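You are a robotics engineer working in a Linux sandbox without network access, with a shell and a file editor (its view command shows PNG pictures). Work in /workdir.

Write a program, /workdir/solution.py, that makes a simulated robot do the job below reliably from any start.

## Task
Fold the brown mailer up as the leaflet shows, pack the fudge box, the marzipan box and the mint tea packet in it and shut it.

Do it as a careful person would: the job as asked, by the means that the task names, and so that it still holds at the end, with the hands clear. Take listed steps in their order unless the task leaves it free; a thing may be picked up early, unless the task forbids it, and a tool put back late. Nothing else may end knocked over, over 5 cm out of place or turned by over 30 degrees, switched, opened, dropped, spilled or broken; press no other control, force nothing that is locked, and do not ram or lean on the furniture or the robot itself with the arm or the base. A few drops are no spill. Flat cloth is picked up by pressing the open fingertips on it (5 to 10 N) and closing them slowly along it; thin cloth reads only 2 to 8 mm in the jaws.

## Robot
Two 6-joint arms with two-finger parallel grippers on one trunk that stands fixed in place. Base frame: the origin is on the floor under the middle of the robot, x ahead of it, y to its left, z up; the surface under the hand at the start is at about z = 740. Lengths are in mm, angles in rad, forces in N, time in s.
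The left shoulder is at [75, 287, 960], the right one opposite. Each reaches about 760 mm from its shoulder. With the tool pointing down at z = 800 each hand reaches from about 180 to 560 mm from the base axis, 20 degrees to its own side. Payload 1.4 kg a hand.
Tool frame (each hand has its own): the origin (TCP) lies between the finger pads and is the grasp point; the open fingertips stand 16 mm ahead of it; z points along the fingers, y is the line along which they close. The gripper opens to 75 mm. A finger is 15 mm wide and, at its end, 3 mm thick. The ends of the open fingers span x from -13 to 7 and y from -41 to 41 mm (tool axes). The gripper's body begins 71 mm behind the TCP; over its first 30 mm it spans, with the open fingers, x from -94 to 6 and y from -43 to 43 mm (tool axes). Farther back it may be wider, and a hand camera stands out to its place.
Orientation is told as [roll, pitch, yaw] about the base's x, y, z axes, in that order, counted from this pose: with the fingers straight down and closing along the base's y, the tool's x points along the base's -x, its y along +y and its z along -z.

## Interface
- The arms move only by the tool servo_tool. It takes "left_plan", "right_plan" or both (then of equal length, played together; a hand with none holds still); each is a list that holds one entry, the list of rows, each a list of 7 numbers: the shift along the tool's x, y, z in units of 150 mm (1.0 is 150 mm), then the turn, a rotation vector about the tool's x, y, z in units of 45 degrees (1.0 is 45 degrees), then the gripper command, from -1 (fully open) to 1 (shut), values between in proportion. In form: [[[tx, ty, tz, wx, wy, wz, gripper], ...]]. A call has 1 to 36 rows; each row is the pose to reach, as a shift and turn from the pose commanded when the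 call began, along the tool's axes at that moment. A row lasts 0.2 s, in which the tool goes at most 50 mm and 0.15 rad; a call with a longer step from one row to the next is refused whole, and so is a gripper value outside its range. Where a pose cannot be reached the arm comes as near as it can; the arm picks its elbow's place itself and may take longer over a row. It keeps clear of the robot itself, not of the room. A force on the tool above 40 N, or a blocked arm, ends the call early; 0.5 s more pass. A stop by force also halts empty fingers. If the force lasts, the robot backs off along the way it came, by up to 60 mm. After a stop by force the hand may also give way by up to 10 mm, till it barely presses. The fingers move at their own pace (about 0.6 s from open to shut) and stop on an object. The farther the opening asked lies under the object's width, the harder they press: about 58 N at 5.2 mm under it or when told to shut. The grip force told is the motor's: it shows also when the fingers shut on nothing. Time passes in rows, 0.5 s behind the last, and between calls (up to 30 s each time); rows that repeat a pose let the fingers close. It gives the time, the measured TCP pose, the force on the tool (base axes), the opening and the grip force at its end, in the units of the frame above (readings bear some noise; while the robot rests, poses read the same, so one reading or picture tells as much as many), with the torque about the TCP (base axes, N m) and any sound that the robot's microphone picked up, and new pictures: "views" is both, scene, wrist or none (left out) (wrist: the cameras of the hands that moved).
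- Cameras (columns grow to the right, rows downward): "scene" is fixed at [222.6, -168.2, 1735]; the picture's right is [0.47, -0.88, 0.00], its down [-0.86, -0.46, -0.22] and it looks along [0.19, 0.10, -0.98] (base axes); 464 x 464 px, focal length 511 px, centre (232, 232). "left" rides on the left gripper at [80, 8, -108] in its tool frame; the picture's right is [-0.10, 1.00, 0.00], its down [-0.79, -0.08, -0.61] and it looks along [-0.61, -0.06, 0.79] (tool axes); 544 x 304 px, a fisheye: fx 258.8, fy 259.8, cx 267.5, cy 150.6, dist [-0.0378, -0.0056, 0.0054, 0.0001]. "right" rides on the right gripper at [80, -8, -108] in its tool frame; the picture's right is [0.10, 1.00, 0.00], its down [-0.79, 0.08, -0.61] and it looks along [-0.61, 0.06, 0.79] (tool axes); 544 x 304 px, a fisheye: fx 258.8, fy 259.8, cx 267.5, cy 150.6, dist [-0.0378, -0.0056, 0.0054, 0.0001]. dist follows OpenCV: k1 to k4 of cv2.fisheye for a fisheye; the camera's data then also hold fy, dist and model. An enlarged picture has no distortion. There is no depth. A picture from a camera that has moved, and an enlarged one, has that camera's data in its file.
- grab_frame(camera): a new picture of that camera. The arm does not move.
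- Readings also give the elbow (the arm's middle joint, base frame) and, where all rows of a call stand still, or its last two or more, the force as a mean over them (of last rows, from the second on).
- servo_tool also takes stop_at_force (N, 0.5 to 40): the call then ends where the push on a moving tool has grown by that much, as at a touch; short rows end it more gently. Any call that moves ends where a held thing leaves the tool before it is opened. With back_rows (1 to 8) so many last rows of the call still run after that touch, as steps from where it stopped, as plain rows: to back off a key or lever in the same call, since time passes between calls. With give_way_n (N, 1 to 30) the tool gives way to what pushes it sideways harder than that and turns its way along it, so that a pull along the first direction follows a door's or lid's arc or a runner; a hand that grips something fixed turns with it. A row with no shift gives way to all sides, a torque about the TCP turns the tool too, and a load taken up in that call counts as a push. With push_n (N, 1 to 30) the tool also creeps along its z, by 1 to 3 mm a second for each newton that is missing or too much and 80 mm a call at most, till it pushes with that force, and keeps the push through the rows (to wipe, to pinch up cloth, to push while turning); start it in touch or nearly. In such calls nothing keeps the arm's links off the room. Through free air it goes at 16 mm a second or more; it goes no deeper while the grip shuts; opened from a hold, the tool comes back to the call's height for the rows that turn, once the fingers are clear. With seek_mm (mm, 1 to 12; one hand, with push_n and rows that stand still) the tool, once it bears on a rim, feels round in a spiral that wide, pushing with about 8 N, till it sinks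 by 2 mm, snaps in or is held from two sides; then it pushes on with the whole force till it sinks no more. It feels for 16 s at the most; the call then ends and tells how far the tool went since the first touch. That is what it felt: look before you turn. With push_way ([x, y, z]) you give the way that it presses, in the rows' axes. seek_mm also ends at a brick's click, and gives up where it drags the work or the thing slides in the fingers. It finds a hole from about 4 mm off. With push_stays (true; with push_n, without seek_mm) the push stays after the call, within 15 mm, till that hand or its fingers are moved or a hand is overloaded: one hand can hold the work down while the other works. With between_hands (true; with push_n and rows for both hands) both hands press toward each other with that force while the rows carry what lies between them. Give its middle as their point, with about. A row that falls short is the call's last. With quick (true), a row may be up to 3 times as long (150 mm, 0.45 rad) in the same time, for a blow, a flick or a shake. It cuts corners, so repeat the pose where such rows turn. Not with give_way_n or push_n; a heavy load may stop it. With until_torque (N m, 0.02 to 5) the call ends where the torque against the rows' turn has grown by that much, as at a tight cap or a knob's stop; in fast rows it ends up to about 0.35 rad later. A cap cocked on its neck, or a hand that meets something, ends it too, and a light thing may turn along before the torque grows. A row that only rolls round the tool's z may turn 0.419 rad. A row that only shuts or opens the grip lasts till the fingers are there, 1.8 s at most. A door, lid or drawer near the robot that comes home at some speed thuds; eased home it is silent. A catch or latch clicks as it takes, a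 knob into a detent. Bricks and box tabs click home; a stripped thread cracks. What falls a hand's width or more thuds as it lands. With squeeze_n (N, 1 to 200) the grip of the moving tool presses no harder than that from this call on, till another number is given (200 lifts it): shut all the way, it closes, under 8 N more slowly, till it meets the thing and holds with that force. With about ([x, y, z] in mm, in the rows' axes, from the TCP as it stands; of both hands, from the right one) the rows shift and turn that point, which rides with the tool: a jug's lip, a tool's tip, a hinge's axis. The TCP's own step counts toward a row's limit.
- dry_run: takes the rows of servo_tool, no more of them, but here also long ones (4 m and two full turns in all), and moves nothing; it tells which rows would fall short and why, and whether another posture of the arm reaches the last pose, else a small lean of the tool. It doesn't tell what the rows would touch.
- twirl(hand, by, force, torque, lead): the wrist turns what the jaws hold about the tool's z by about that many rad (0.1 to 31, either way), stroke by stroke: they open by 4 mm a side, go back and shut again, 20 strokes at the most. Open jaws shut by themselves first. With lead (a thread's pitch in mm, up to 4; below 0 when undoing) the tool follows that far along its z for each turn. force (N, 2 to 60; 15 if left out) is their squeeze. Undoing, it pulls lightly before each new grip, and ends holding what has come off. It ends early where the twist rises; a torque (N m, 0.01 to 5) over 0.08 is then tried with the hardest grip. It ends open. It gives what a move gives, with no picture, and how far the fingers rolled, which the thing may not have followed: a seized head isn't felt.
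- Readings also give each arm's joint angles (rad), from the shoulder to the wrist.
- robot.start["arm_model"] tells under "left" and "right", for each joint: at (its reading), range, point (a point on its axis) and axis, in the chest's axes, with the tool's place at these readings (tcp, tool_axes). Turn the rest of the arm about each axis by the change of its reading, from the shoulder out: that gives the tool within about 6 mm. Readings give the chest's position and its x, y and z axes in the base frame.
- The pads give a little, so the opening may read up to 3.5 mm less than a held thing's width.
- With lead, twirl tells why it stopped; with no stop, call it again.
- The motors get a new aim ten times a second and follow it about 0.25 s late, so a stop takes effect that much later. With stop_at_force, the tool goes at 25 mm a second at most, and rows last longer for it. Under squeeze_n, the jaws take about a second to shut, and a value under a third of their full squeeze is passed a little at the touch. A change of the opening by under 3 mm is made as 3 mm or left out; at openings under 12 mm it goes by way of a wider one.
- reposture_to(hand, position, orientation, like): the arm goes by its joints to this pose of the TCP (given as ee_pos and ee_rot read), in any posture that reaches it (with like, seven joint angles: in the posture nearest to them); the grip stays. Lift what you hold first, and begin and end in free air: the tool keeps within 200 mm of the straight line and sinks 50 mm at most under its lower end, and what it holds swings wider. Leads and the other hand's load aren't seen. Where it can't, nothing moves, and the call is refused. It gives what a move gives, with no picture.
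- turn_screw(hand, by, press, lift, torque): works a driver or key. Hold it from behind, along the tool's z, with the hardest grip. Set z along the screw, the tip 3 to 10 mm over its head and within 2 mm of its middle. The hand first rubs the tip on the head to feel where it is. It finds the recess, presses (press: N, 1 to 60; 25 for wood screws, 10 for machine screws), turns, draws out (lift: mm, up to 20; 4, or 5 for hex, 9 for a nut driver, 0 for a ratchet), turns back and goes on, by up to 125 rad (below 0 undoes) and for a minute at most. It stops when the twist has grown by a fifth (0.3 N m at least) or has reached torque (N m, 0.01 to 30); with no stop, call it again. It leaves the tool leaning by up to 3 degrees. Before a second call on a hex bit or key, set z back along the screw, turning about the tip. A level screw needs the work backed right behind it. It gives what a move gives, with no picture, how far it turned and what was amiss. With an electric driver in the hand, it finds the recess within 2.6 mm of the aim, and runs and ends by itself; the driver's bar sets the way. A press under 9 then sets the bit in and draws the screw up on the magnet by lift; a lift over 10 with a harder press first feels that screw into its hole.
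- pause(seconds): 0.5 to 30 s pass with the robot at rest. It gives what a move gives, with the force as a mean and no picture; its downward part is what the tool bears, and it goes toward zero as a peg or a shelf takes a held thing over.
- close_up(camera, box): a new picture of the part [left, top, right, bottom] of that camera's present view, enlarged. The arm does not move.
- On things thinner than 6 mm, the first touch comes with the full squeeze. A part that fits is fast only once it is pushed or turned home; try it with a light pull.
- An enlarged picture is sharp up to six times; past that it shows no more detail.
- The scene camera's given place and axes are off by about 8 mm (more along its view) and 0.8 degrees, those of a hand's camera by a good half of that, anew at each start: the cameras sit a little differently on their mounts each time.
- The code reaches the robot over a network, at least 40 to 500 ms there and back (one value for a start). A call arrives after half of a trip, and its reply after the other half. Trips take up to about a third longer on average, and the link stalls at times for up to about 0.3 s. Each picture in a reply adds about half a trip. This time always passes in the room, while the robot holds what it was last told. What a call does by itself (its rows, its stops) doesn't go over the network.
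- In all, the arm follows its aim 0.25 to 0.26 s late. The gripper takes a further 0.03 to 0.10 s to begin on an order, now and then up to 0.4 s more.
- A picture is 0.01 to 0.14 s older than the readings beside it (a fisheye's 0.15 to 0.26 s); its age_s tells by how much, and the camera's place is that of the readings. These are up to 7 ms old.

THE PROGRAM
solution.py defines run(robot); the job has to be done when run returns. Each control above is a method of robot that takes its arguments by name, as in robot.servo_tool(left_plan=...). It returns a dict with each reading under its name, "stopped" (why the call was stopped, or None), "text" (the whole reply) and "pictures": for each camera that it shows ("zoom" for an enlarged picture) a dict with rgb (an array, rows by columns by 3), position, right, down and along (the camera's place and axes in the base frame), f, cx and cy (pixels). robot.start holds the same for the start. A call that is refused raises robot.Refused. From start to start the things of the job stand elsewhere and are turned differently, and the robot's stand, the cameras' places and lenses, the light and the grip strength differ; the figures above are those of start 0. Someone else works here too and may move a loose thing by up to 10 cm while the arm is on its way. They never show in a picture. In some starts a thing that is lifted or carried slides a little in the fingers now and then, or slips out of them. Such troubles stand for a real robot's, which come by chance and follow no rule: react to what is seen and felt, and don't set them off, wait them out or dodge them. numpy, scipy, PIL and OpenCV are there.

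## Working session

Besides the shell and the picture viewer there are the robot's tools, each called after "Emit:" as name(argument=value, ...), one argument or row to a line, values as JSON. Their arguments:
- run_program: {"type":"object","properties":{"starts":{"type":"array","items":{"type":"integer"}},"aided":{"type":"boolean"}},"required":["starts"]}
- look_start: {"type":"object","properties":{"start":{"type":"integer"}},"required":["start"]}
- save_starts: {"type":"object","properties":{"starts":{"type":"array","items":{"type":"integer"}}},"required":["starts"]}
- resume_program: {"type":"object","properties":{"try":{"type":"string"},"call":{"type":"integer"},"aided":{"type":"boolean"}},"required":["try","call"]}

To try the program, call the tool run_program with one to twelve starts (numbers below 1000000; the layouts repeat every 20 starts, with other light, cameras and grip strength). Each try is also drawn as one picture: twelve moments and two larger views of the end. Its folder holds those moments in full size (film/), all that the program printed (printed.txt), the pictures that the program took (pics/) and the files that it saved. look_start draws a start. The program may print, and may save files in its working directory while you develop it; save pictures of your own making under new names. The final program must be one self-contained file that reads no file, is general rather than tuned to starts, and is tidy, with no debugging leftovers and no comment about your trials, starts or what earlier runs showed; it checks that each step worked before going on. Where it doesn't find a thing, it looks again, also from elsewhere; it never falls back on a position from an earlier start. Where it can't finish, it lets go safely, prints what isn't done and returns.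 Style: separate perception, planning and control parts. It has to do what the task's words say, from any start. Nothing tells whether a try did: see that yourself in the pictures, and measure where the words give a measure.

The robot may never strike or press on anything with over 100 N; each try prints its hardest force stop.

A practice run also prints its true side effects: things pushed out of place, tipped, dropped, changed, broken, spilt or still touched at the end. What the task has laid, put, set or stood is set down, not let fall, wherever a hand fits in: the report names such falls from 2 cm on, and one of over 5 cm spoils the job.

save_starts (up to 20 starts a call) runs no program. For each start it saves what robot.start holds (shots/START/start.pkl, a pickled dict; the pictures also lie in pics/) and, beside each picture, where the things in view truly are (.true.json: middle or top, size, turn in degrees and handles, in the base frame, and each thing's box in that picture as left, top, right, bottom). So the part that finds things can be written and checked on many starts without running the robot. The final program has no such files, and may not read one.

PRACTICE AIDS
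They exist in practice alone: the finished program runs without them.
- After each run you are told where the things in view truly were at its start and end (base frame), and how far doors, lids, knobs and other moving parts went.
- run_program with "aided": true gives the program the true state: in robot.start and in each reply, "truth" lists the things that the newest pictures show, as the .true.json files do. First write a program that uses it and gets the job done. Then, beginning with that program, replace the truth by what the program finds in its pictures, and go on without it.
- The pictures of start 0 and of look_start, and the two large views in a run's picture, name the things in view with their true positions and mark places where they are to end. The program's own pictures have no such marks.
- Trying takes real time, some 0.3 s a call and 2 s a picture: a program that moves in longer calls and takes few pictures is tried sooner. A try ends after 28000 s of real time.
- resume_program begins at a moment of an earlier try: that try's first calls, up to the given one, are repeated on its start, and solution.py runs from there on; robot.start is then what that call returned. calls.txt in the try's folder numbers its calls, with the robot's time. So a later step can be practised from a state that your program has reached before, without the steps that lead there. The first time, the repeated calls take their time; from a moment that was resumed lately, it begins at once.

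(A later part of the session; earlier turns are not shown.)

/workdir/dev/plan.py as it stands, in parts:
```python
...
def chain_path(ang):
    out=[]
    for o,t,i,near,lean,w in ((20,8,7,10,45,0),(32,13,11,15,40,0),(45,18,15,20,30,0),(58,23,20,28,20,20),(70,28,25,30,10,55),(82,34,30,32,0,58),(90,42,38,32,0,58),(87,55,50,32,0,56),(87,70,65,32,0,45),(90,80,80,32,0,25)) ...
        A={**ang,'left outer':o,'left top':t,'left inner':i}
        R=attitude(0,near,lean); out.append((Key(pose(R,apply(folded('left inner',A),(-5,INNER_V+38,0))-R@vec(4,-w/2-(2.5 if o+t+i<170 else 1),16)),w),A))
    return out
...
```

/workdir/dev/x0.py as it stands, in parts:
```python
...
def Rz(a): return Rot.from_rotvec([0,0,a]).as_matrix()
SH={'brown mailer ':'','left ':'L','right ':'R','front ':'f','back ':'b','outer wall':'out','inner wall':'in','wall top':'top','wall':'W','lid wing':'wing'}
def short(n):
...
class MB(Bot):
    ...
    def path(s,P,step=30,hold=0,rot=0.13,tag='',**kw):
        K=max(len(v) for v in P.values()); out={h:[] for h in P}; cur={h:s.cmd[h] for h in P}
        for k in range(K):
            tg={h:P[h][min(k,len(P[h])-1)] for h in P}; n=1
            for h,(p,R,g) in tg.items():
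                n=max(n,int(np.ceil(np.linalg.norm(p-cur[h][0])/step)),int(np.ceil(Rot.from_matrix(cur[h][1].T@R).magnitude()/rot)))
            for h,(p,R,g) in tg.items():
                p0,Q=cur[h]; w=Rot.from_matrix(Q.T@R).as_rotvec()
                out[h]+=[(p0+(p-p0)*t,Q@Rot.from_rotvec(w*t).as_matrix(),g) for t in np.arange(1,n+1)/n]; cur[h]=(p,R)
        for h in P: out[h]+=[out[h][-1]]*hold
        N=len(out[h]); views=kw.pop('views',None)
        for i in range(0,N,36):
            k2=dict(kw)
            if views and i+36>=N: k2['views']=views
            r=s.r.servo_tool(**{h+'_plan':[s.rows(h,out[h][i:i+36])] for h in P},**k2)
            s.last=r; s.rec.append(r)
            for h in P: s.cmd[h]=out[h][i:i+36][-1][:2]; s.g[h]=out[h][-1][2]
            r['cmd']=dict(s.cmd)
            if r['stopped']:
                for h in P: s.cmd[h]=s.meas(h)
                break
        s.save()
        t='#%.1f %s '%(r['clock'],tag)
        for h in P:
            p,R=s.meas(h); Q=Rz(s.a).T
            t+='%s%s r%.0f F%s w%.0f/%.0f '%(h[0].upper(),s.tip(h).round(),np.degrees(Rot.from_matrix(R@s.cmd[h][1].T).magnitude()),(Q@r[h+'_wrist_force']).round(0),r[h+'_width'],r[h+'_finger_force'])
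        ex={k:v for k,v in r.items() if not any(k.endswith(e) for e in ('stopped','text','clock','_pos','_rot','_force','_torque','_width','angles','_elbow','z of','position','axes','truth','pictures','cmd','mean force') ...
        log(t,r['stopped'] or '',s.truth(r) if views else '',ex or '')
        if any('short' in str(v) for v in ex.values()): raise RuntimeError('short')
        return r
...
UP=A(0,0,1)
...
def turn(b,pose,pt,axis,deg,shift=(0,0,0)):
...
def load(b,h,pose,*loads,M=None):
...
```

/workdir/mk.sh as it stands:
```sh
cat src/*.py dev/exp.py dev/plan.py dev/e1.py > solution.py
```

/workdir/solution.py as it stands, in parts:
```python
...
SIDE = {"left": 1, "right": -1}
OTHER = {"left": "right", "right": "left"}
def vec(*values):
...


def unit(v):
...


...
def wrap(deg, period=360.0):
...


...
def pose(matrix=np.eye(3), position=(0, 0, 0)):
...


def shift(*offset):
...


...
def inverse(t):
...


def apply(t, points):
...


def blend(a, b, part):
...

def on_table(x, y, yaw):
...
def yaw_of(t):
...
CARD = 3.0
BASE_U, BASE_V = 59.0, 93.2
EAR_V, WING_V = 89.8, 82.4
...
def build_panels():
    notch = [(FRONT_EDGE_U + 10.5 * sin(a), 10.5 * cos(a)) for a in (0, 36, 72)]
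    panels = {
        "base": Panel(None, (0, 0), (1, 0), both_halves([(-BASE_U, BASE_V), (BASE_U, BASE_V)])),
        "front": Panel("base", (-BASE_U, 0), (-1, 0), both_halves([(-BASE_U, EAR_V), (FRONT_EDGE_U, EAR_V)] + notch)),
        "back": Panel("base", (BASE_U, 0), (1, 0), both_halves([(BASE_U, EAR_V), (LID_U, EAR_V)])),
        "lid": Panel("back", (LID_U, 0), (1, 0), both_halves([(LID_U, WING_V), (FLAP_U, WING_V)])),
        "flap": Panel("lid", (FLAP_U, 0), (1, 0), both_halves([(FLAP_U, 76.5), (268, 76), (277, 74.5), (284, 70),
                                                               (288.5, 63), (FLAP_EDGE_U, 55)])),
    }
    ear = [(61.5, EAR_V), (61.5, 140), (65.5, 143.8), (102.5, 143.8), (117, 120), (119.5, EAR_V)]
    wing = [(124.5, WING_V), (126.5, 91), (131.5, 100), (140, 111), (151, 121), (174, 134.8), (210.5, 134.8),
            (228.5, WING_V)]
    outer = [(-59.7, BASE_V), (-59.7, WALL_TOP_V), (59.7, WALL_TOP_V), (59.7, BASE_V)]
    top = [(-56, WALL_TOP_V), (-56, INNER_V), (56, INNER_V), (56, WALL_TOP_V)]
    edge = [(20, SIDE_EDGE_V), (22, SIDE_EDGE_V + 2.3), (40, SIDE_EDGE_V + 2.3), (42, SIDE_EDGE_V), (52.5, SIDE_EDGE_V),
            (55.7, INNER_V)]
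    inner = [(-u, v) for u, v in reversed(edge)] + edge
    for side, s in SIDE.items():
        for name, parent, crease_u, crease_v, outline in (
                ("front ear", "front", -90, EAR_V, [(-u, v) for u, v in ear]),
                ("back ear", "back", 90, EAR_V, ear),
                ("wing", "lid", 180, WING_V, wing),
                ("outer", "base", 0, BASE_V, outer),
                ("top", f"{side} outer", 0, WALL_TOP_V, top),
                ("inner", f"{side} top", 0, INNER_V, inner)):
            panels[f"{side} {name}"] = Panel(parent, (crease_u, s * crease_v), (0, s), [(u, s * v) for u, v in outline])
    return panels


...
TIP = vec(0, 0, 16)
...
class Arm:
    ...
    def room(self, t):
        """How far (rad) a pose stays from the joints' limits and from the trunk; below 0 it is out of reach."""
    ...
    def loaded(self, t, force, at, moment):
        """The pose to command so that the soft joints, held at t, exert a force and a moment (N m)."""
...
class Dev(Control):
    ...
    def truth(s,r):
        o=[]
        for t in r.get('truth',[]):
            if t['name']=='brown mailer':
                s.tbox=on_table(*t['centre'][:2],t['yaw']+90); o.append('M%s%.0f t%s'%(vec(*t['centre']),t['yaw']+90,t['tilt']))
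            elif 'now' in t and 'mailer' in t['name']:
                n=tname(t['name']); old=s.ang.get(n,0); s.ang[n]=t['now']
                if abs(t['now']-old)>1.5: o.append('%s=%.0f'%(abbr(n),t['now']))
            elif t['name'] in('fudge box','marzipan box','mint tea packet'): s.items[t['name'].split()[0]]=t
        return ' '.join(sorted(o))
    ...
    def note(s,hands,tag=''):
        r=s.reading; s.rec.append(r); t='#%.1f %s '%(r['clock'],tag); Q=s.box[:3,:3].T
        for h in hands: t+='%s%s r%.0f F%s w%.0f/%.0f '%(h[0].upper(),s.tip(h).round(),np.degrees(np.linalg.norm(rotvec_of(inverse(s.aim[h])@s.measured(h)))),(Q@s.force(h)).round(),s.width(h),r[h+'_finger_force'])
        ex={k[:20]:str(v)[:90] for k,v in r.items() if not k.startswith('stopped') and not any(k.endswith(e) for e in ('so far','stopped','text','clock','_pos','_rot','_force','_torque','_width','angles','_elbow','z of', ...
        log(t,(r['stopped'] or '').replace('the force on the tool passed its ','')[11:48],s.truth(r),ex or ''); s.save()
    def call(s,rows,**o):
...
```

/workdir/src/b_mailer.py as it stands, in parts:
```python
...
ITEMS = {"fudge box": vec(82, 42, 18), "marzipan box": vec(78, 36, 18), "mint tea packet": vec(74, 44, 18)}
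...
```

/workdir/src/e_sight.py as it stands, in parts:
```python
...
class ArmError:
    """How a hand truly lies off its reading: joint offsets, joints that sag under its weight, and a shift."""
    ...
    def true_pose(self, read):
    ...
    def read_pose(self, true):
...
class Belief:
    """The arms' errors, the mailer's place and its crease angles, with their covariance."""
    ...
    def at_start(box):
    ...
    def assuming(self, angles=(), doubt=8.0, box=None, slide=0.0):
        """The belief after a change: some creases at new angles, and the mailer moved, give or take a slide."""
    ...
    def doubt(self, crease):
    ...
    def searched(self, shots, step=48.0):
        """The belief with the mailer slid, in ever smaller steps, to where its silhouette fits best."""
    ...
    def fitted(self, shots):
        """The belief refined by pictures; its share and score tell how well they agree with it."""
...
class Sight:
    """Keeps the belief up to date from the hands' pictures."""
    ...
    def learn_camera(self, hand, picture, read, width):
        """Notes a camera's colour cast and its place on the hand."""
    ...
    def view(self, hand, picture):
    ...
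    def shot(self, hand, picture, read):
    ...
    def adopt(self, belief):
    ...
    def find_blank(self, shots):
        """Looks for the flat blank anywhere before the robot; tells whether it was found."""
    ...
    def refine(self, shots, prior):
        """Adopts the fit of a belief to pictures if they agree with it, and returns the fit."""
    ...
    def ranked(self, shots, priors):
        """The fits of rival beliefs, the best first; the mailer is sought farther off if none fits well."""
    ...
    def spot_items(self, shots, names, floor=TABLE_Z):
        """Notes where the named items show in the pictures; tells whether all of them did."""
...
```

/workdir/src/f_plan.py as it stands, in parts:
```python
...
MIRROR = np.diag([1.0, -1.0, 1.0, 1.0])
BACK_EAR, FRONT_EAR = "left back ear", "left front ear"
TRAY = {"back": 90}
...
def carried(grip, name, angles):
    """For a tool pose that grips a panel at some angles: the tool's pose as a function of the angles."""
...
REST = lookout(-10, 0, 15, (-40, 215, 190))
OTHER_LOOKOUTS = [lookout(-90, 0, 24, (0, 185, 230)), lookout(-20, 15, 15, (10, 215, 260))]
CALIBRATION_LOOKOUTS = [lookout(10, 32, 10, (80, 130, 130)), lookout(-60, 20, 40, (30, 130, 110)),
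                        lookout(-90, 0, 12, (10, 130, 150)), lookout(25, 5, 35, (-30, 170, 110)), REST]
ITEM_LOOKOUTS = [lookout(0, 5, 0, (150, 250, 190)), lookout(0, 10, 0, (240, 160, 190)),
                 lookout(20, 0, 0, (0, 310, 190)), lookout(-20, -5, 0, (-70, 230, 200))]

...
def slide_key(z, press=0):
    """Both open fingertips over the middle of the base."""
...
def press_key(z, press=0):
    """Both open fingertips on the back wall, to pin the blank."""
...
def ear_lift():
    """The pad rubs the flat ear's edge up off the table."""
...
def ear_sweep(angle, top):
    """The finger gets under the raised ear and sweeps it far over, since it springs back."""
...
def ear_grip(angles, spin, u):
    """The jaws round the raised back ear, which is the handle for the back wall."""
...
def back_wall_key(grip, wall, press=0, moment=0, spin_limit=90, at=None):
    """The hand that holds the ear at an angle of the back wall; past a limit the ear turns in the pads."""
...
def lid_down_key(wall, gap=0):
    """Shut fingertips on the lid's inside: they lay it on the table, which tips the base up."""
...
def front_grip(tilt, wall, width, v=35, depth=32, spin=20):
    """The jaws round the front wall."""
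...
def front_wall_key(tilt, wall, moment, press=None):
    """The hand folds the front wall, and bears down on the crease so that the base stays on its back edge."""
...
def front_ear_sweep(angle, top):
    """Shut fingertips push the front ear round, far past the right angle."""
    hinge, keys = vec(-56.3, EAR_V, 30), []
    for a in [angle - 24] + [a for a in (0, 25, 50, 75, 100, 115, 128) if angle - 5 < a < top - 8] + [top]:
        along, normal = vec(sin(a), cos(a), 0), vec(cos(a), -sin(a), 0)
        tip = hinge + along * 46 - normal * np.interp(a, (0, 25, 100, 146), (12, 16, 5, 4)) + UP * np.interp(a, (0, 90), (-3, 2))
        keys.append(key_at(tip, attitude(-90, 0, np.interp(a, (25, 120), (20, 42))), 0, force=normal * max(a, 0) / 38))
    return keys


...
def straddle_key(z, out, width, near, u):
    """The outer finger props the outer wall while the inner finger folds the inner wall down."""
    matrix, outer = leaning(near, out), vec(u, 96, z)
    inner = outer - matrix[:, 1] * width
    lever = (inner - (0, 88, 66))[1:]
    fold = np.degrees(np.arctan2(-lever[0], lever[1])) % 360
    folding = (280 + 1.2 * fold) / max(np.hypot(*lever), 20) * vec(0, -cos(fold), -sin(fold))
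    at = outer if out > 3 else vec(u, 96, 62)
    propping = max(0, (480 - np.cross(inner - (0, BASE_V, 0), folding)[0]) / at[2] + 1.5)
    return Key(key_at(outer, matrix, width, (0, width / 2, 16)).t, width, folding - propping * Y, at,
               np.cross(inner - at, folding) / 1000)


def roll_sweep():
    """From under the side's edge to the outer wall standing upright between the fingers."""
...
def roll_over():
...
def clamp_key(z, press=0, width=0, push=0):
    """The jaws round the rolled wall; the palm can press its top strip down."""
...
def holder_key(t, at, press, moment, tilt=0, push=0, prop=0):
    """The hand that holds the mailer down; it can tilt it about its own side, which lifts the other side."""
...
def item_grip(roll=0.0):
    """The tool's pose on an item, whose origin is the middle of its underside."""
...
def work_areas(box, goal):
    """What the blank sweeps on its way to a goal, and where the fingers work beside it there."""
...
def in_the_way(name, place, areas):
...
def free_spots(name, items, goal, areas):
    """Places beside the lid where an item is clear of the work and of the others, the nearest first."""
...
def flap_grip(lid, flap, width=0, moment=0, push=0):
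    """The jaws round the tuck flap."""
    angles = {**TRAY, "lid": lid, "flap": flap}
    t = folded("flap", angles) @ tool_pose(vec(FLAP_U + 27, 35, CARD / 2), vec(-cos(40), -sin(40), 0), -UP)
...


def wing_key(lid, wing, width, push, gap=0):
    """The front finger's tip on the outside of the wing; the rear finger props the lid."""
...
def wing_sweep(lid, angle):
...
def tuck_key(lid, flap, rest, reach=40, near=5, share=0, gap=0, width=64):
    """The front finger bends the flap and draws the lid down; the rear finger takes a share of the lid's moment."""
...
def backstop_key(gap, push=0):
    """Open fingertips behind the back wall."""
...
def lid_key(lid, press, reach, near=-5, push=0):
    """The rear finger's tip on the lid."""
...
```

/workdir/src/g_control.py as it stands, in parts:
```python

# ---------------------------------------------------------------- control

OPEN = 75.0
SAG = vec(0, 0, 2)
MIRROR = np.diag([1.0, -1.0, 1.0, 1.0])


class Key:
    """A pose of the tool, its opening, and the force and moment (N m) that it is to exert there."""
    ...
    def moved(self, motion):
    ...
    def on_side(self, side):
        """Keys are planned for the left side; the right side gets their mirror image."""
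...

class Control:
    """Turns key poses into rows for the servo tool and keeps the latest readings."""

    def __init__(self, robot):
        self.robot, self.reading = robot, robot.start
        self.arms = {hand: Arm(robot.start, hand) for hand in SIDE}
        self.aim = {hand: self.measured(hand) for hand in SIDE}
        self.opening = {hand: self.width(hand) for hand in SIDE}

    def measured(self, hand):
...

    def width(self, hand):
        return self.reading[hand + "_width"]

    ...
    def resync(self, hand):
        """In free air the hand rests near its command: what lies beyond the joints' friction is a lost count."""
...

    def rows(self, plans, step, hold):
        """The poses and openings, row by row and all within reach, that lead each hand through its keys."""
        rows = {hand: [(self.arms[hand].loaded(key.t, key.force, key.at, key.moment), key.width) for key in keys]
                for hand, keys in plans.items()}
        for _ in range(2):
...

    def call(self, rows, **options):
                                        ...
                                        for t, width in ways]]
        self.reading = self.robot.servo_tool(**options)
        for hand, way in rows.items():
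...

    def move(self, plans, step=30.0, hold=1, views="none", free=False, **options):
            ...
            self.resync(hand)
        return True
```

```bash
cd /workdir; python3 - <<'P'
s=open('src/f_plan.py').read()
s=s.replace('vec(-56.3, EAR_V, 30)','vec(-61, EAR_V, 30)').replace('(12, 16, 5, 4)','(11, 16, 8, 6)')
s=s.replace('''ITEM_LOOKOUTS = [lookout(0, 5, 0, (150, 250, 190)), lookout(0, 10, 0, (240, 160, 190)),
                 lookout(20, 0, 0, (0, 310, 190)), lookout(-20, -5, 0, (-70, 230, 200))]''','''ITEM_LOOKOUTS = [lookout(0, 12, 0, (60, 260, 190)), lookout(0, 30, 0, (140, 190, 170)),
                 lookout(0, 0, 0, (-70, 300, 200)), lookout(30, 15, 0, (60, 330, 190))]''')
open('src/f_plan.py','w').write(s)
s=open('src/g_control.py').read()
a=s.index('OPEN = 75.0'); b=s.index('class Control')
s=s[:a]+'SAG = vec(0, 0, 2)\n\n\n'+s[b:]
s=s.replace('# ---------------------------------------------------------------- control','# ---------------------------------------------------------------- control: the arms')
s=s.replace('''        self.aim = {hand: self.measured(hand) for hand in SIDE}
        self.opening''','''        self.errors = {hand: ArmError(arm, hand) for hand, arm in self.arms.items()}
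        self.aim = {hand: self.measured(hand) for hand in SIDE}
        self.opening''')
s=s.replace('''    def width(self, hand):''','''    def tool(self, hand):
        """Where the tool truly is."""
        return self.errors[hand].true_pose(self.measured(hand))

    def width(self, hand):''')
s=s.replace('''        rows = {hand: [(self.arms[hand].loaded(key.t, key.force, key.at, key.moment), key.width) for key in keys]
                for hand, keys in plans.items()}''','''        rows = {hand: [(self.command(hand, key), key.width) for key in keys] for hand, keys in plans.items()}''')
s=s.replace('''    def rows(self, plans''','''    def command(self, hand, key):
        return self.arms[hand].loaded(self.errors[hand].read_pose(key.t), key.force, key.at, key.moment)

    def rows(self, plans''')
s=s.replace('''        return True
''','''        return True

    def pause(self, seconds):
        self.reading = self.robot.pause(seconds=seconds)

    def picture(self, hand):
        """The picture that came with the latest readings, or else a new one."""
        pictures = self.reading.get("pictures", {})
        return (pictures if hand in pictures else self.robot.grab_frame(camera=hand)["pictures"])[hand]
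''')
open('src/g_control.py','w').write(s)
P
cat > src/h_job.py <<'P'


# ---------------------------------------------------------------- control: hands and eyes at the mailer

WORK_X, FLAT_X, OVERFOLD_X = 365.0, (325.0, 345.0), 300.0
WORK_Y = (-60.0, 120.0)
HOLDS_CARD = 1.0


class Hindered(Exception):
    """An attempt has to be broken off; it may be made again."""


class Unfinished(Exception):
    """A step cannot be done."""


def named(side, angles):
    """Crease angles planned for the left side under their names for a side, and the other way round."""
    if side == "left":
        return dict(angles)
    return {re.sub("left|right", lambda word: OTHER[word[0]], name): angle for name, angle in angles.items()}


class Bench:
    """Moves the hands in the mailer's axes and looks at the mailer."""

    def __init__(self, robot):
        self.control = Control(robot)
        self.sight = Sight(self.control.errors)
        self.frame = on_table(WORK_X, 0, 0)
        self.resting = set()

    @property
    def angles(self):
        return self.sight.belief.angles

    def near_hand(self):
        return "left" if self.frame[1, 3] > 0 else "right"

    def tool(self, hand):
        """The tool's pose in the mailer's axes, as the left hand would have it."""
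        t = inverse(self.frame) @ self.control.tool(hand)
        return t if hand == "left" else MIRROR @ t @ MIRROR

    def move(self, plans, **options):
        """Leads the hands through keys in the base's axes."""
        self.resting -= set(plans)
        if not self.control.move(plans, **options):
            raise Hindered(self.control.reading["stopped"] or "a pose is out of reach")

    def go_both(self, plans, **options):
        self.move({hand: [key.on_side(hand).moved(self.frame) for key in keys] for hand, keys in plans.items()}, **options)

    def go(self, hand, *keys, **options):
        self.go_both({hand: keys}, **options)

    def bear_down(self, hand, *keys, press, **options):
        way = list(self.control.aim[hand][:3, :3].T @ -UP)
        self.go(hand, *keys, step=4, push_n=press, push_way=way, **options)

    def approach(self, hand, *keys):
        """Goes through free air to the last key and checks from there that the mailer lies as expected."""
        self.go(hand, *keys, step=40, hold=2, free=True, views="wrist")
        self.glance([hand])

    def grasp(self, hand, key, back=55):
        """Takes the card that a key's open jaws surround, coming along the fingers."""
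        self.approach(hand, key.off(back=back + 65), key.off(back=back))
        self.go(hand, key, step=15)
        self.go(hand, key.off(width=0), hold=4, squeeze_n=200)
        self.check_hold(hand)

    def check_hold(self, hand):
        if self.control.width(hand) < HOLDS_CARD:
            raise Hindered(f"the {hand} hand holds no card")

    def let_go(self, hand, width=34, back=70):
        key = Key(self.tool(hand), self.control.opening[hand])
        self.go(hand, key, key.off(width=width), key.off(width=width), key.off(back=back, width=width), free=True)

    def rest(self, *hands, views="none"):
        """Takes the hands up and out to where they overlook the mailer."""
        plans = {}
        for hand in hands:
            here = Key(self.tool(hand), self.control.opening[hand])
            plans[hand] = [here.off(v=25, z=np.clip(150 - here.t[2, 3], 0, None)), REST][hand in self.resting:]
        self.go_both(plans, step=45, hold=2, free=True, views=views)
        self.resting |= set(hands)

    def get_clear(self):
        """Lets go of whatever the hands touch and draws them back."""
        for hand in set(SIDE) - self.resting:
            self.control.resync(hand)
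            try:
                self.let_go(hand, min(OPEN, self.control.width(hand) + 24))
            except Hindered:
                pass

    def shots(self, hands):
        return [self.sight.shot(hand, self.control.picture(hand), self.control.measured(hand)) for hand in hands]

    def shots_from(self, lookout):
        self.go_both({hand: [lookout] for hand in SIDE}, step=45, hold=2, free=True, views="wrist")
        return self.shots(SIDE)

    def follow_belief(self):
        box = self.sight.belief.box
        self.frame = shift(box[:3, 3]) @ turn(UP, yaw_of(box))

    def glance(self, hands, slide=3.0):
        prior = self.sight.belief.assuming(self.folded_creases(), 2, slide=slide)
        fit = self.sight.refine(self.shots(hands), prior)
        if fit.against > 12 and fit.share < 0.45:
            raise Hindered("the mailer is not where it was")
        self.follow_belief()

    def folded_creases(self):
        return {name: angle for name, angle in self.angles.items() if abs(angle) > 5}

    def survey(self, outcomes=({},), measure=(), slide=8.0):
        """Finds out which outcome came about and where the mailer is; looks from elsewhere while that is unclear."""
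        self.rest(*SIDE, views="wrist")
        shots = self.shots(SIDE)
        box = self.sight.belief.box
        before = self.sight.belief.assuming(self.folded_creases(), 3, self.frame @ shift(0, 0, box[2, 3] - self.frame[2, 3]), slide)
        priors = [before.assuming(outcome) for outcome in outcomes]
        for lookout in [None] + OTHER_LOOKOUTS:
            shots += self.shots_from(lookout) if lookout else []
            best, *rivals = self.sight.ranked(shots, priors)
            rivals = [rival for rival in rivals if any(abs(rival.angles[name] - best.angles[name]) > 8 for name in measure)]
            if (best.share > GOOD_SHARE and all(best.doubt(name) < 2.5 for name in measure)
                    and all(rival.score < best.score - 6 for rival in rivals)):
                break
        if not self.resting:
            self.rest(*SIDE)
        if best.share < 0.55:
            raise Unfinished("the mailer cannot be made out")
        self.sight.adopt(best)
        self.follow_belief()

    def calibrate(self):
        """Finds the blank, and learns from views of it how the hands and their cameras truly lie."""
        control, sight, seen = self.control, self.sight, []

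        def note():
            for hand in SIDE:
                seen.append((hand, control.picture(hand), control.measured(hand)))
                sight.learn_camera(*seen[-1], control.width(hand))
            return [sight.shot(*view) for view in seen[-2:]]

        for lookout in [None, REST] + OTHER_LOOKOUTS:
            if lookout:
                self.shots_from(lookout)
            if sight.find_blank(note()):
                break
        else:
            raise Unfinished("the blank was not found")
        self.frame = on_table(*np.clip(sight.belief.box[:2, 3], (330, -90), (370, 130)), 0)
        for lookout in [REST] + CALIBRATION_LOOKOUTS:
            self.shots_from(lookout)
            note()
        self.resting = set(SIDE)
        shots = [sight.shot(*view) for view in seen]
        sight.adopt(Belief.at_start(sight.belief.box).assuming(slide=10))
        for pair in zip(shots[::2], shots[1::2]):
            if sight.refine(pair, sight.belief).share <= GOOD_SHARE:
                sight.refine(pair, sight.belief.searched(pair))
        self.follow_belief()
        sight.spot_items(shots, ITEMS)
P
cat > src/i_steps.py <<'P'


# ---------------------------------------------------------------- control: the job's steps

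def each(crease, *angles, **others):
    """Outcomes that differ in one crease's angle."""
    return [{crease: angle, **others} for angle in angles]


class Job(Bench):
    """The steps of the job. Each is attempted, checked by sight and attempted again if need be."""

    def achieve(self, what, done, attempt, outcomes=lambda: [{}], measure=(), tries=4):
        for _ in range(tries):
            if done():
                return
            try:
                attempt()
            except Hindered as trouble:
                print(f"{what}: {trouble}")
                self.get_clear()
            self.survey(outcomes(), measure)
        if not done():
            raise Unfinished(what)

    def lies_at(self, goal, slack=9.0):
        off = inverse(goal) @ self.frame
        return np.hypot(*off[:2, 3]) < slack and abs(yaw_of(off)) < slack / 3

    def toward(self, hand, x=None, y=None):
        """The motion, in a hand's planning axes, that brings the mailer square to a place."""
        here = self.frame[:3, 3]
        motion = inverse(self.frame) @ on_table(here[0] if x is None else x, here[1] if y is None else y, 0)
        return motion if hand == "left" else MIRROR @ motion @ MIRROR

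    def shifted(self, hand, motion):
        self.frame = self.frame @ (motion if hand == "left" else MIRROR @ motion @ MIRROR)

    # -- room to work

    def make_room(self):
        goal = on_table(np.clip(self.frame[0, 3], *FLAT_X), np.clip(self.frame[1, 3], *WORK_Y), 0)
        self.find_items(ITEMS)
        for name in ITEMS:
            self.put_aside(name, goal)
        self.achieve("sliding the blank square", lambda: self.lies_at(goal), lambda: self.slide_blank(goal), tries=5)

    def slide_blank(self, goal):
        hand, press = self.near_hand(), 12
        self.approach(hand, slide_key(130), slide_key(70))
        self.go(hand, slide_key(12), step=20)
        self.go(hand, slide_key(3), slide_key(2, press), step=5)
        t, motion = self.tool(hand), self.toward(hand, *goal[:2, 3])
        force = unit(motion[:3, 3]) * press * 0.5 - press * UP
        self.go(hand, *(Key(blend(np.eye(4), motion, part) @ t, OPEN, force) for part in (0.05, 1)), step=12)
        self.frame = self.frame @ (lambda m: m if hand == "left" else MIRROR @ m @ MIRROR)(motion)
        self.go(hand, slide_key(3), slide_key(70), free=True)

    # -- ears, back wall and front wall

    def fold_back_ear(self, hand):
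        ear = f"{hand} back ear"
        self.achieve(f"folding the {ear}", lambda: self.angles[ear] > 76, lambda: self.work_back_ear(hand),
                     lambda: each(ear, 0, 12, 25, 45, 65, 85), [ear], tries=6)

    def work_back_ear(self, hand):
        holder, angle = OTHER[hand], self.angles[f"{hand} back ear"]
        self.approach(holder, press_key(120).off(v=30), press_key(60))
        self.go(holder, press_key(10), step=20)
        self.go(holder, press_key(-1, 4), press_key(-3, 22), step=5)
        if angle < 11:
            self.lift_back_ear(hand)
        else:
            self.sweep_back_ear(hand, angle)
        self.go(holder, press_key(5), press_key(50).off(v=10), free=True)

    def lift_back_ear(self, hand):
        keys = ear_lift()
        start = keys[0]

        def beside(v, z, force):
            return Key(start.off(v=v, z=z).t, start.width, force, start.at)

        def contact():
            return apply(self.tool(hand) @ inverse(start.t), start.at) - start.at

        self.approach(hand, start.off(v=30, z=120), start.off(v=10, z=50))
        self.go(hand, start.off(v=10, z=10), step=20)
        self.go(hand, beside(10, -1, -4 * UP), step=5)
        table = contact()[2] + 0.12 * (self.control.force(hand)[2] - 3)
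        self.go(hand, beside(3, table, -5 * UP), beside(0, table, (0, -11, -7)), step=6)
        keys = [key.moved(shift(0, contact()[1], table)) for key in keys]
        self.go(hand, *keys, step=10, hold=10)
        self.go(hand, keys[-3].off(v=8), keys[-3].off(v=35, z=10), keys[-3].off(v=45, z=70), step=15, free=True)

    def sweep_back_ear(self, hand, angle):
        keys = ear_sweep(angle, 148)
        self.approach(hand, keys[0].off(v=40, z=120), keys[0].off(v=22, z=45))
        self.go(hand, keys[0].off(v=20), keys[0], step=8)
        self.go(hand, *keys[1:], step=10, hold=25)
        self.go(hand, keys[-3], keys[-4].off(v=18), keys[-4].off(v=45, z=70), free=True)

    def fold_back_wall(self):
        def outcomes():
            return each("back", 0, 20, 32, 45, base=0) + [{"back": a, "base": a} for a in (15, 28, 42)]

        self.achieve("raising the back wall", lambda: self.angles["back"] > 37, self.raise_back_wall, outcomes, ["back"])

    def take_back_ear(self, hand, spin, u):
        angles = named(hand, self.angles)
        self.grasp(hand, ear_grip(angles, spin, u), back=50)
        return carried(self.tool(hand), BACK_EAR, named(hand, self.angles))

    def raise_back_wall(self):
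        hand, wall = self.near_hand(), self.angles["back"]
        grip = self.take_back_ear(hand, min(wall - self.angles["base"] + 8, 44), 78 + 0.15 * wall)

        def key(angle, press, **options):
            return back_wall_key(grip, angle, press, 0.009 * (min(angle, 60) - wall), at=(BASE_U, 85, 0), **options)

        if wall < 30:
            self.go(hand, *(key(angle, 3).moved(shift(6 * UP)) for angle in np.linspace(wall, 36, 3)))
        self.go(hand, key(max(wall, 36) + 3, 18), step=4)
        self.bear_down(hand, *(key(angle, 18) for angle in np.linspace(max(wall, 36) + 6, 62, 5)), press=18, hold=2)
        self.check_hold(hand)
        self.bear_down(hand, back_wall_key(grip, 62, 26, 0.1), press=26, hold=4, squeeze_n=20)
        self.bear_down(hand, back_wall_key(grip, 75, 26, 0.1, 59), press=26, hold=2)
        self.control.pause(5)
        self.control.resync(hand)
        self.let_go(hand)

    def fold_front_wall(self):
        def outcomes():
            back = self.angles["back"]
            return each("front", 0, 30, 55, 70, 83, base=0) + each("front", 0, 20, base=back)

        self.achieve("folding the front wall", lambda: self.angles["front"] > 78, self.work_front_wall, outcomes,
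                     ["front", "base"], tries=6)

    def work_front_wall(self):
        hand, tilt, wall, back = self.near_hand(), self.angles["base"], self.angles["front"], self.angles["back"]
        if tilt + wall < 30:
            self.approach(hand, lid_down_key(back, 30).off(u=-20, z=60), lid_down_key(back, 25))
            self.go(hand, *(lid_down_key(angle) for angle in np.linspace(back, 6, 4)), step=10)
            self.go(hand, lid_down_key(6).off(z=130), free=True)
            return
        self.grasp(hand, front_grip(tilt, wall, 45), back=60)
        raising = [(0.85 * tilt, 25, 0.2), (0.55 * tilt, 48, 0.35), (3 + 0.1 * tilt, 72, 0.5)]
        self.go(hand, *(front_wall_key(*row) for row in raising + [(2, 100, 0.6)] if row[1] > wall), step=15)
        self.check_hold(hand)
        self.shifted(hand, self.toward(hand, OVERFOLD_X))
        self.go(hand, front_wall_key(2, 118, 0.7), front_wall_key(0, 130, 0.75), front_wall_key(0, 144, 0.85), hold=28)
        self.check_hold(hand)
        self.go(hand, front_wall_key(1, 120, 0.5))
        self.shifted(hand, self.toward(hand, WORK_X))
        self.go(hand, front_wall_key(2, 105, 0.3), front_wall_key(1, 86, 0))
        self.let_go(hand)

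    def hold_front_wall(self, hand, wall, press, y=None):
        """Grips the front wall, sets the mailer square and bears down on it."""
        self.grasp(hand, front_grip(0, self.angles["front"], 36, 28, 28, 28))
        t = carried(self.tool(hand), "front", self.angles)({"front": wall})
        self.shifted(hand, self.toward(hand, WORK_X, y))
        self.go(hand, Key(t, 0).off(z=3), step=15)
        self.go(hand, Key(t, 0, -press * UP, (-BASE_U, 28, 0)), step=5, hold=2)
        self.check_hold(hand)

    def fold_front_ear(self, hand):
        ear = f"{hand} front ear"
        self.achieve(f"folding the {ear}", lambda: self.angles[ear] > 76, lambda: self.sweep_front_ear(hand),
                     lambda: each(ear, 0, 30, 55, 70, 85), [ear])

    def sweep_front_ear(self, hand):
        keys = front_ear_sweep(self.angles[f"{hand} front ear"], 146)
        self.hold_front_wall(OTHER[hand], 85, 22)
        self.approach(hand, keys[0].off(back=130, width=OPEN), keys[0].off(back=70, width=OPEN))
        self.go(hand, keys[0].off(back=60), keys[0], step=20)
        self.go(hand, *keys[1:], step=12, hold=25)
        self.check_hold(OTHER[hand])
        clear = front_ear_sweep(60, 146)[0]
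        self.go(hand, keys[-2], front_ear_sweep(100, 146)[0], clear, clear.off(v=30, z=70), step=15, free=True)
        self.let_go(OTHER[hand])

    # -- side walls

    def is_rolled(self, side):
        return self.angles[f"{side} outer"] > 80 and self.angles[f"{side} top"] + self.angles[f"{side} inner"] > 165

    def side_outcomes(self, side):
        shut = {"back": 90, "front": 89, "left back ear": 90, "left front ear": 90}
        rolled = {**shut, "left outer": 90, "left top": 83, "left inner": 97}
        sprung = [{"left outer": outer, "left top": top, "left inner": inner}
                  for outer, top, inner in ((0, 0, 0), (20, 5, 5), (45, 10, 5), (45, 45, 25), (48, 50, 50))]
        return [named(side, outcome) for outcome in [rolled] + sprung]

    def roll_side(self, hand):
        self.achieve(f"rolling the {hand} wall", lambda: self.is_rolled(hand), lambda: self.roll(hand),
                     lambda: self.side_outcomes(hand), [f"{hand} outer"])

    def hold_back_wall(self, hand):
        """Grips a back ear and holds the back wall upright; returns the holder's keys."""
        wall = self.angles["back"]
        grip = self.take_back_ear(hand, 44, 87)
        self.go(hand, *(back_wall_key(grip, *row) for row in ((wall + 5, 8, 0.05), (65, 14, 0.1), (84, 18, 0.1))), step=6)
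        for squeeze in (22, 200):
            self.go(hand, back_wall_key(grip, 90, 24, 0, 84), hold=3, squeeze_n=squeeze)
        self.check_hold(hand)
        t = carried(self.tool(hand), BACK_EAR, {"back": 92.3, BACK_EAR: 89})({"back": 86, BACK_EAR: 89})
        return lambda **tilting: holder_key(t, (BASE_U, 85, 0), 20, 0.6, **tilting)

    def hold_side_wall(self, hand):
        """Grips a rolled wall; returns the holder's keys."""
        key = clamp_key(17, width=40)
        self.approach(hand, key.off(z=150), key.off(z=75))
        self.go(hand, key, step=15)
        self.go(hand, key.off(width=0), hold=4, squeeze_n=200)
        self.check_hold(hand)
        t = self.tool(hand)
        return lambda **tilting: holder_key(t, (10, 85, 0), 18, 0, **tilting)

    def roll(self, hand):
        holder, sweep = OTHER[hand], roll_sweep()
        holding = self.hold_side_wall(holder) if self.is_rolled(holder) else self.hold_back_wall(holder)
        self.go(hand, sweep[0].off(v=45, z=100), sweep[0].off(v=33), step=40, free=True)
        self.go(holder, holding(tilt=9))
        self.go(hand, sweep[0], step=12)
        self.go(holder, holding(push=4, prop=0.9))
        self.check_hold(holder)
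        self.go(hand, *sweep[1:], step=12)
        self.check_hold(holder)
        self.go(hand, *roll_over(), step=10)
        self.go(hand, clamp_key(22, width=16, push=5), clamp_key(22, push=3), hold=5)
        self.go(hand, clamp_key(22), hold=3, squeeze_n=12)
        for z, press in ((16, 8), (13, 16), (12, 22), (11, 27), (9, 30)):
            self.go(hand, clamp_key(z, press), step=4, hold=2)
            if "heard" in self.control.reading:
                break
        self.go(hand, clamp_key(17), hold=3, squeeze_n=200)
        self.let_go(hand, 30, 90)
        self.let_go(holder, 30, 90)

    # -- the items

    def find_items(self, names):
        """Looks about for items that have not been seen."""
        for lookout in ITEM_LOOKOUTS:
            missing = [name for name in names if name not in self.sight.items]
            if missing:
                self.sight.spot_items(self.shots_from(lookout), missing)
        if not self.resting:
            self.rest(*SIDE)
        for name in set(names) - set(self.sight.items):
            raise Unfinished(f"the {name} was not found")

    def best_grip(self, name, hands=SIDE):
        """The hand and the end by which an item is reached best; turns the item's pose to that end."""
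        ways = [(hand, self.sight.items[name] @ turn(UP, half)) for hand in hands for half in (0, 180)]
        hand, place = max(ways, key=lambda way: min(self.control.arms[way[0]].room(way[1] @ item_grip()), 0.25)
                          + way[1][0, 0] / 5 + SIDE[way[0]] * (way[1][1, 3] - self.frame[1, 3]) / 500)
        self.sight.items[name] = place
        return hand

    def pick(self, name):
        """Takes an item after a close look at it; returns the hand and the item's pose."""
        width = ITEMS[name][1]
        for _ in range(4):
            self.find_items([name])
            hand = self.best_grip(name)
            self.rest(*[other for other in [OTHER[hand]] if other not in self.resting])
            expected = self.sight.items.pop(name)
            above = Key(expected @ item_grip(), OPEN)
            self.move({hand: [above.off(z=170), above.off(z=60, back=25)]}, step=45, hold=2, free=True, views="wrist")
            if not self.sight.spot_items(self.shots([hand]), [name]):
                continue
            self.best_grip(name, [hand])
            place = self.sight.items[name]
            if np.linalg.norm(place[:3, 3] - expected[:3, 3]) > 20:
                continue
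            key = Key(place @ item_grip(), min(OPEN, width + 26))
            self.move({hand: [key.off(z=30), key.off(z=2)]}, step=14)
            self.move({hand: [key.off(z=2, width=0)]}, hold=5, squeeze_n=10)
            if abs(self.control.width(hand) - width) < 6:
                return hand, place
            del self.sight.items[name]
            self.move({hand: [key.off(z=2), key.off(z=2), key.off(z=120)]}, free=True)
        raise Hindered(f"the {name} could not be taken")

    def carry(self, name, hand, keys, **options):
        self.move({hand: keys}, **options)
        if abs(self.control.width(hand) - ITEMS[name][1]) > 6:
            self.sight.items.pop(name)
            raise Hindered(f"the {name} slipped")

    def put_aside(self, name, goal):
        areas = work_areas(self.frame, goal)
        for _ in range(3):
            self.find_items([name])
            spots = free_spots(name, self.sight.items, goal, areas)
            if not in_the_way(name, self.sight.items[name], areas) or not spots:
                return
            try:
                hand, place = self.pick(name)
                start, end = Key(place @ item_grip(), 0), Key(spots[0] @ item_grip(), 0)
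                self.carry(name, hand, [start.off(z=26), end.off(z=26)], step=25)
                self.carry(name, hand, [end.off(z=2)], step=10)
                self.move({hand: [end.off(z=2, width=ITEMS[name][1] + 16)] * 2 + [end.off(z=90, width=OPEN)]}, free=True)
                self.sight.items[name] = spots[0]
            except Hindered as trouble:
                print(f"putting the {name} aside: {trouble}")
                self.get_clear()
            self.rest(*SIDE)

    def pack(self, name, v):
        hand, place = self.pick(name)
        side, roll = SIDE[hand], 8 * np.sign(v) * (abs(v) > 20)
        start = Key(place @ item_grip(), 0)

        def over(u, v, z, width=0, roll=0):
            return Key(self.frame @ shift(u, v, CARD + z) @ turn(X, roll) @ item_grip(), width)

        self.carry(name, hand, [start.off(z=26), over(-25, side * 190, 24), over(-25, side * 160, 24)], step=30)
        self.carry(name, hand, [over(-22, side * 155, 76), over(-15, v, 76), over(0, v, 68)], step=30)
        self.carry(name, hand, [over(2, v, 30, roll=roll), over(2, v, 3 + abs(roll) * 0.35, roll=roll)], step=12)
        end = over(2, v, 3 + abs(roll) * 0.35, ITEMS[name][1] + 6, roll)
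        self.move({hand: [end]}, hold=2)
        self.move({hand: [end.off(back=50), end.off(back=110)]}, free=True)

    def pack_items(self):
        self.achieve("centring the tray", lambda: self.lies_at(on_table(WORK_X, 10, 0), 30), self.centre_tray)
        for name, v in (("fudge box", 49), ("mint tea packet", -50), ("marzipan box", 0)):
            self.pack(name, v)
            self.survey()

    def centre_tray(self):
        hand = self.near_hand()
        self.hold_front_wall(hand, self.angles["front"], 3, 10)
        self.let_go(hand)

    # -- flap, wings and lid

    def fold_flap(self):
        self.achieve("folding the tuck flap", lambda: self.angles["flap"] > 45, self.bend_flap,
                     lambda: [{"lid": 0, "flap": flap} for flap in (0, 30, 55)], ["flap", "lid"])

    def bend_flap(self):
        hand, holder = "left", "right"
        self.hold_front_wall(holder, self.angles["front"], 18, 30)
        self.grasp(hand, flap_grip(self.angles["lid"], self.angles["flap"], 40), back=50)
        self.go(hand, flap_grip(-8, 30, 0, 0.3, 4), flap_grip(-18, 70, 0, 0.4, 6), flap_grip(-30, 100, 0, 0.5, 7), hold=25)
        self.go(hand, flap_grip(-10, 75, 0, 0.2, 1), flap_grip(12, 54, 0, 0, -2))
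        self.let_go(hand)
        self.let_go(holder)

    def fold_wing(self, hand):
        wing = f"{hand} wing"
        self.achieve(f"folding the {wing}", lambda: self.angles[wing] > 93, lambda: self.sweep_wing(hand),
                     lambda: each(wing, 0, 35, 60, 80, 100), [wing])

    def sweep_wing(self, hand):
        self.hold_front_wall(OTHER[hand], self.angles["front"], 18, 30 * SIDE[hand])
        keys = wing_sweep(self.angles["lid"], self.angles[f"{hand} wing"])
        self.go(hand, keys[0].off(v=60, z=130), keys[0].off(v=40), keys[0], free=True)
        self.go(hand, *keys[1:], step=12, hold=25)
        opened = wing_key(self.angles["lid"], 100, 56, 0)
        self.go(hand, keys[-3], opened, opened.off(v=50, z=10), free=True)
        self.let_go(OTHER[hand])

    def shut_lid(self):
        def outcomes():
            return [{"lid": lid, "flap": flap} for lid, flap in ((0, 55), (15, 58), (30, 60), (50, 62), (70, 90), (90, 88))]

        self.achieve("shutting the lid", lambda: self.angles["lid"] > 86, self.tuck, outcomes, ["lid"])

    def tuck(self):
        hand, stop = "left", "right"
        lid, flap = self.angles["lid"], self.angles["flap"]

        def together(key, push):
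            self.go_both({hand: [key], stop: [backstop_key(0, push)]}, step=8)

        self.approach(hand, tuck_key(lid, flap, flap, near=0, gap=15).off(z=60), tuck_key(lid, flap, flap, near=0, gap=12).off())
        rows = ((lid + 2, flap + 4), (12, flap + 16), (30, flap + 18), (46, flap + 18))
        self.go(hand, *(tuck_key(*row, flap, near=5 * (row[0] > 40)) for row in rows if row[0] > lid), step=10)
        self.go(stop, backstop_key(40).off(v=120, z=120), backstop_key(25).off(z=60), backstop_key(8), free=True)
        self.go(stop, backstop_key(3), step=6)
        for row in ((50, 88, 40, 0), (53, 98, 40, 0), (56, 104, 40, 0), (60, 104, 38, 1), (66, 103, 31, 1)):
            key = tuck_key(row[0], row[1], flap, row[2], share=row[3], width=70)
            together(key, key.force[0] - 3)
        together(lid_key(73, 11, 46, 5, 6), 4)
        together(lid_key(78, 11, 48, 2, 1), 1)
        together(lid_key(85, 11, 50, -3), 0)
        self.go(stop, backstop_key(15), backstop_key(25).off(z=70))
        self.rest(stop)
        self.go(hand, lid_key(88, 10, 70), lid_key(90, 12, 95), step=5, hold=3)
        self.go(hand, lid_key(90, 20, 95), step=5, hold=30)
        self.go(hand, lid_key(88, 0, 95), lid_key(88, 0, 95).off(z=60), step=6, free=True)

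    def steps(self):
        return [("find the blank", self.calibrate), ("make room", self.make_room),
                ("fold the left back ear", lambda: self.fold_back_ear("left")),
                ("fold the right back ear", lambda: self.fold_back_ear("right")),
                ("raise the back wall", self.fold_back_wall), ("raise the front wall", self.fold_front_wall),
                ("fold the left front ear", lambda: self.fold_front_ear("left")),
                ("fold the right front ear", lambda: self.fold_front_ear("right")),
                ("roll the right wall", lambda: self.roll_side("right")),
                ("roll the left wall", lambda: self.roll_side("left")),
                ("pack the items", self.pack_items), ("fold the tuck flap", self.fold_flap),
                ("fold the right wing", lambda: self.fold_wing("right")),
                ("fold the left wing", lambda: self.fold_wing("left")), ("shut the lid", self.shut_lid)]
P
cat > dev/exp.py <<'P'

import pickle,glob,traceback,time,copy
np.set_printoptions(precision=1,suppress=True,linewidth=200)
LOG=open('log.txt','w')
def log(*a): print(*a,file=LOG); LOG.flush()
print_=print
def tname(n): return n.replace('brown mailer ','').replace('outer wall','outer').replace('inner wall','inner').replace('wall top','top').replace('lid wing','wing').replace('tuck flap','flap').replace(' wall','')
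def abbr(n): return n.replace('left ','L').replace('right ','R').replace('front ear','fe').replace('back ear','be').replace('outer','out').replace('inner','in')
class Spy:
    """Wraps the robot: logs every call with the truth."""
    def __init__(s,robot): s.r=robot; s.start=robot.start; s.Refused=robot.Refused; s.job=None; s.ang={}; s.tbox=None; s.tilt=0; s.items={}; s.shown={}; s.n=0; s.truth(robot.start)
    def truth(s,r):
        o=[]
        for t in r.get('truth',[]):
            if t['name']=='brown mailer':
                s.tbox=on_table(*t['centre'][:2],t['yaw']+90); s.tilt=t['tilt']; m='M%s%.0f'%(vec(*t['centre'][:2]),t['yaw']+90)+(' t%d'%t['tilt'] if t['tilt'] else '')
                if m!=s.shown.get('M'): o.append(m); s.shown['M']=m
            elif 'now' in t and 'mailer' in t['name']:
                n=tname(t['name']); s.ang[n]=t['now']
                if abs(t['now']-s.shown.get(n,0))>1.5: o.append('%s=%.0f'%(abbr(n),t['now'])); s.shown[n]=t['now']
            elif t['name'] in ITEMS: s.items[t['name']]=t
        return ' '.join(sorted(o))
    def __getattr__(s,name):
        def f(**k):
            if WATCH and name=='servo_tool' and s.job.stage in WATCH: k['views']='wrist'
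            r=getattr(s.r,name)(**k); s.n+=1; j=s.job; t='#%.1f '%r['clock']
            if name!='grab_frame':
                j.control.reading=r; Q=j.frame[:3,:3].T
                for h in SIDE:
                    if h+'_plan' in k: t+='%s%s F%s w%.0f '%(h[0].upper(),apply(inverse(j.frame)@j.control.tool(h),TIP).round(),(Q@j.control.force(h)).round(),r[h+'_width'])
            ex={k[:26]:str(v)[:70] for k,v in r.items() if k=='heard' or 'out of' in k}
            log(t,(r['stopped'] or '').replace('the force on the tool passed its ','').replace('stopped in ','')[:60],s.truth(r),ex or ''); return r
        return f
WATCH=(); FIX=False; FIRST=0; LAST=99
class Dev(Job):
    def __init__(s,robot):
        s.spy=Spy(robot); s.spy.job=s; Job.__init__(s,s.spy); s.stage=-1; s.states=[]; s.data=[]; s.sg=0
    def dump(s):
        r=s.control.reading; S=s.sight; b=S.belief
        s.states.append(dict(clock=r['clock'],pos={h:vec(*r[h+'_ee_pos']) for h in SIDE},stage=s.stage,aim=dict(s.control.aim),opening=dict(s.control.opening),frame=s.frame,resting=set(s.resting),
            belief=(b.errors,b.box,b.angles,b.covariance),items=dict(S.items),casts=S.casts,mounts=S.mounts,ang=dict(s.spy.ang),extra={k:copy.deepcopy(getattr(s,k)) for k in getattr(s,'MEMORY',())}))
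        pickle.dump(s.states,open('state3.pkl','wb'))
    def restore(s):
        r=s.spy.start; c=[]
        for f in sorted(glob.glob('/workdir/runs/*/state3.pkl'))[::-1][:150]:
            for st in pickle.load(open(f,'rb')): c.append((abs(st['clock']-r['clock'])*.3+sum(abs(vec(*r[h+'_ee_pos'])-st['pos'][h]).sum() for h in SIDE),-len(c),st,f))
        d,_,st,f=min(c,key=lambda x:(round(x[0],1),-x[1])); log('resume',round(d,1),f[14:28],'stage',st['stage'])
        s.control.aim=dict(st['aim']); s.control.opening=dict(st['opening']); s.frame=st['frame']; s.resting=st['resting']; S=s.sight
        S.adopt(Belief(*st['belief'])); S.items=st['items']; S.casts=st['casts']; S.mounts=st['mounts']; s.spy.ang={**st['ang'],**s.spy.ang}; s.spy.shown=dict(s.spy.ang)
        for k,v in st['extra'].items(): setattr(s,k,v)
        return st['stage']
    def shots(s,hands):
        out=Job.shots(s,hands)
        for sh in out: s.keep(sh)
        return out
    def keep(s,sh):
        p={k:v for k,v in s.control.picture(sh.hand).items() if k!='rgb'} if sh.hand in s.control.reading.get('pictures',{}) else None
        if p: sh.raw=(sh.hand,p,cv2.imencode('.png',sh.view.rgb)[1],sh.read)
    def compare(s):
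        b=s.sight.belief; T=s.spy
        if T.tbox is None: return ''
        A={**T.ang,'base':T.tilt}; o=''
        if T.tilt<3: o='d%s%.1f'%((b.box[:2,3]-T.tbox[:2,3]).round(),yaw_of(b.box)-yaw_of(T.tbox))
        return o+' '+' '.join('%s:%.0f/%.0f'%(abbr(n),b.angles[n],A[n]) for n in A if abs(b.angles[n]-A[n])>3.5)
    def record(s,kind,shots,priors):
        s.data.append(dict(kind=kind,stage=s.stage,clock=s.control.reading['clock'],shots=[getattr(sh,'raw',None) for sh in shots],priors=[(p.errors,p.box,p.angles,p.covariance) for p in priors],ang={**s.spy.ang,'base':s.spy.tilt},tbox=s.spy.tbox,items=dict(s.spy.items)))
    def survey(s,outcomes=({},),measure=(),*a,**k):
        n=[]; S=s.sight; ranked=Sight.ranked
        def spy(shots,priors): n[:]=[shots,priors]; return ranked(S,shots,priors)
        S.ranked=spy
        try: Job.survey(s,outcomes,measure,*a,**k)
        finally:
            if n: s.record('survey',*n)
        b=S.belief; log('SURVEY n%d sh%.2f'%(len(n[0]),b.share),' '.join('%s=%.0f~%.1f'%(abbr(m),b.angles[m],b.doubt(m)) for m in measure),s.compare())
        if FIX and s.spy.tbox is not None:
            A={**s.spy.ang,'base':s.spy.tilt if s.spy.tilt>3 else 0}; bad={m:A[m] for m in A if abs(A[m]-b.angles[m])>7}
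            if bad: log('FIXED',[abbr(m) for m in bad]); S.adopt(n[1][0].assuming(A,1,slide=10).searched(n[0]).fitted(n[0])); s.follow_belief()
        s.dump()
    def glance(s,hands,*a,**k):
        S=s.sight; n=[]; h=hands[0]; pre=inverse(s.frame)@s.control.tool(h)
        def spy(shots,prior): n[:]=[shots,[prior],Sight.refine(S,shots,prior)]; return n[2]
        S.refine=spy
        try: Job.glance(s,hands,*a,**k)
        finally:
            del S.refine; s.record('glance',*n[:2]); post=inverse(s.frame)@s.control.tool(h)
            log('  glance sh%.2f/%d'%(n[2].share,n[2].support),(apply(post,TIP)-apply(pre,TIP)).round(),s.compare())
    def calibrate(s):
        Job.calibrate(s); log('CAL',[len(s.sight.mounts[h]) for h in SIDE],s.sight.belief.share.round(2),s.compare(),list(s.sight.items),s.sight.belief.errors); s.dump()
    def pick(s,name):
        h,p=Job.pick(s,name); t=s.spy.items.get(name)
        if t: log('picked',name[:4],h,(p[:2,3]-t['centre'][:2]).round(),'%.0f'%wrap(yaw_of(p)-t['yaw'],180))
        return h,p
def print(*a): log('!!',*a)
def run(robot):
    j=Dev(robot); t0=time.process_time()
    try:
        first=j.restore() if robot.start['clock']>0.5 else 0
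        main(j,first)
    except Exception: log('!!',traceback.format_exc()[-300:])
    log('END stage',j.stage,'cpu %d'%(time.process_time()-t0),'calls',j.spy.n,{abbr(k):round(v) for k,v in j.spy.ang.items()})
    pickle.dump(dict(data=j.data,casts=j.sight.casts,mounts=j.sight.mounts,start={k:v for k,v in robot.start.items() if k!='pictures'}),open('data3.pkl','wb'))
def steps(j,first,last=99):
    for i,(name,f) in enumerate(j.steps()):
        if first<=i<=last and not(i==0 and j.sight.belief): j.stage=i; log('== %d'%i,name); f()
P
cat > dev/e1.py <<'P'
FIX=True; WATCH=(2,3,4,5,6,7,8,9,10,11,12,13,14)
def main(j,first): steps(j,first)
P
echo 'cat src/*.py dev/exp.py dev/e1.py > solution.py' > mk.sh; sh mk.sh; mv dev/plan.py dev/x0.py dev/e_lift.py dev/e_tuck.py old/; sed -i '/plan.py/d' dev/lib.py; python3 -c "
import os;os.chdir('/tmp');exec(open('/workdir/solution.py').read())"; python3 -m pyflakes solution.py 2>/dev/null | head
```

```text
(no output)
```

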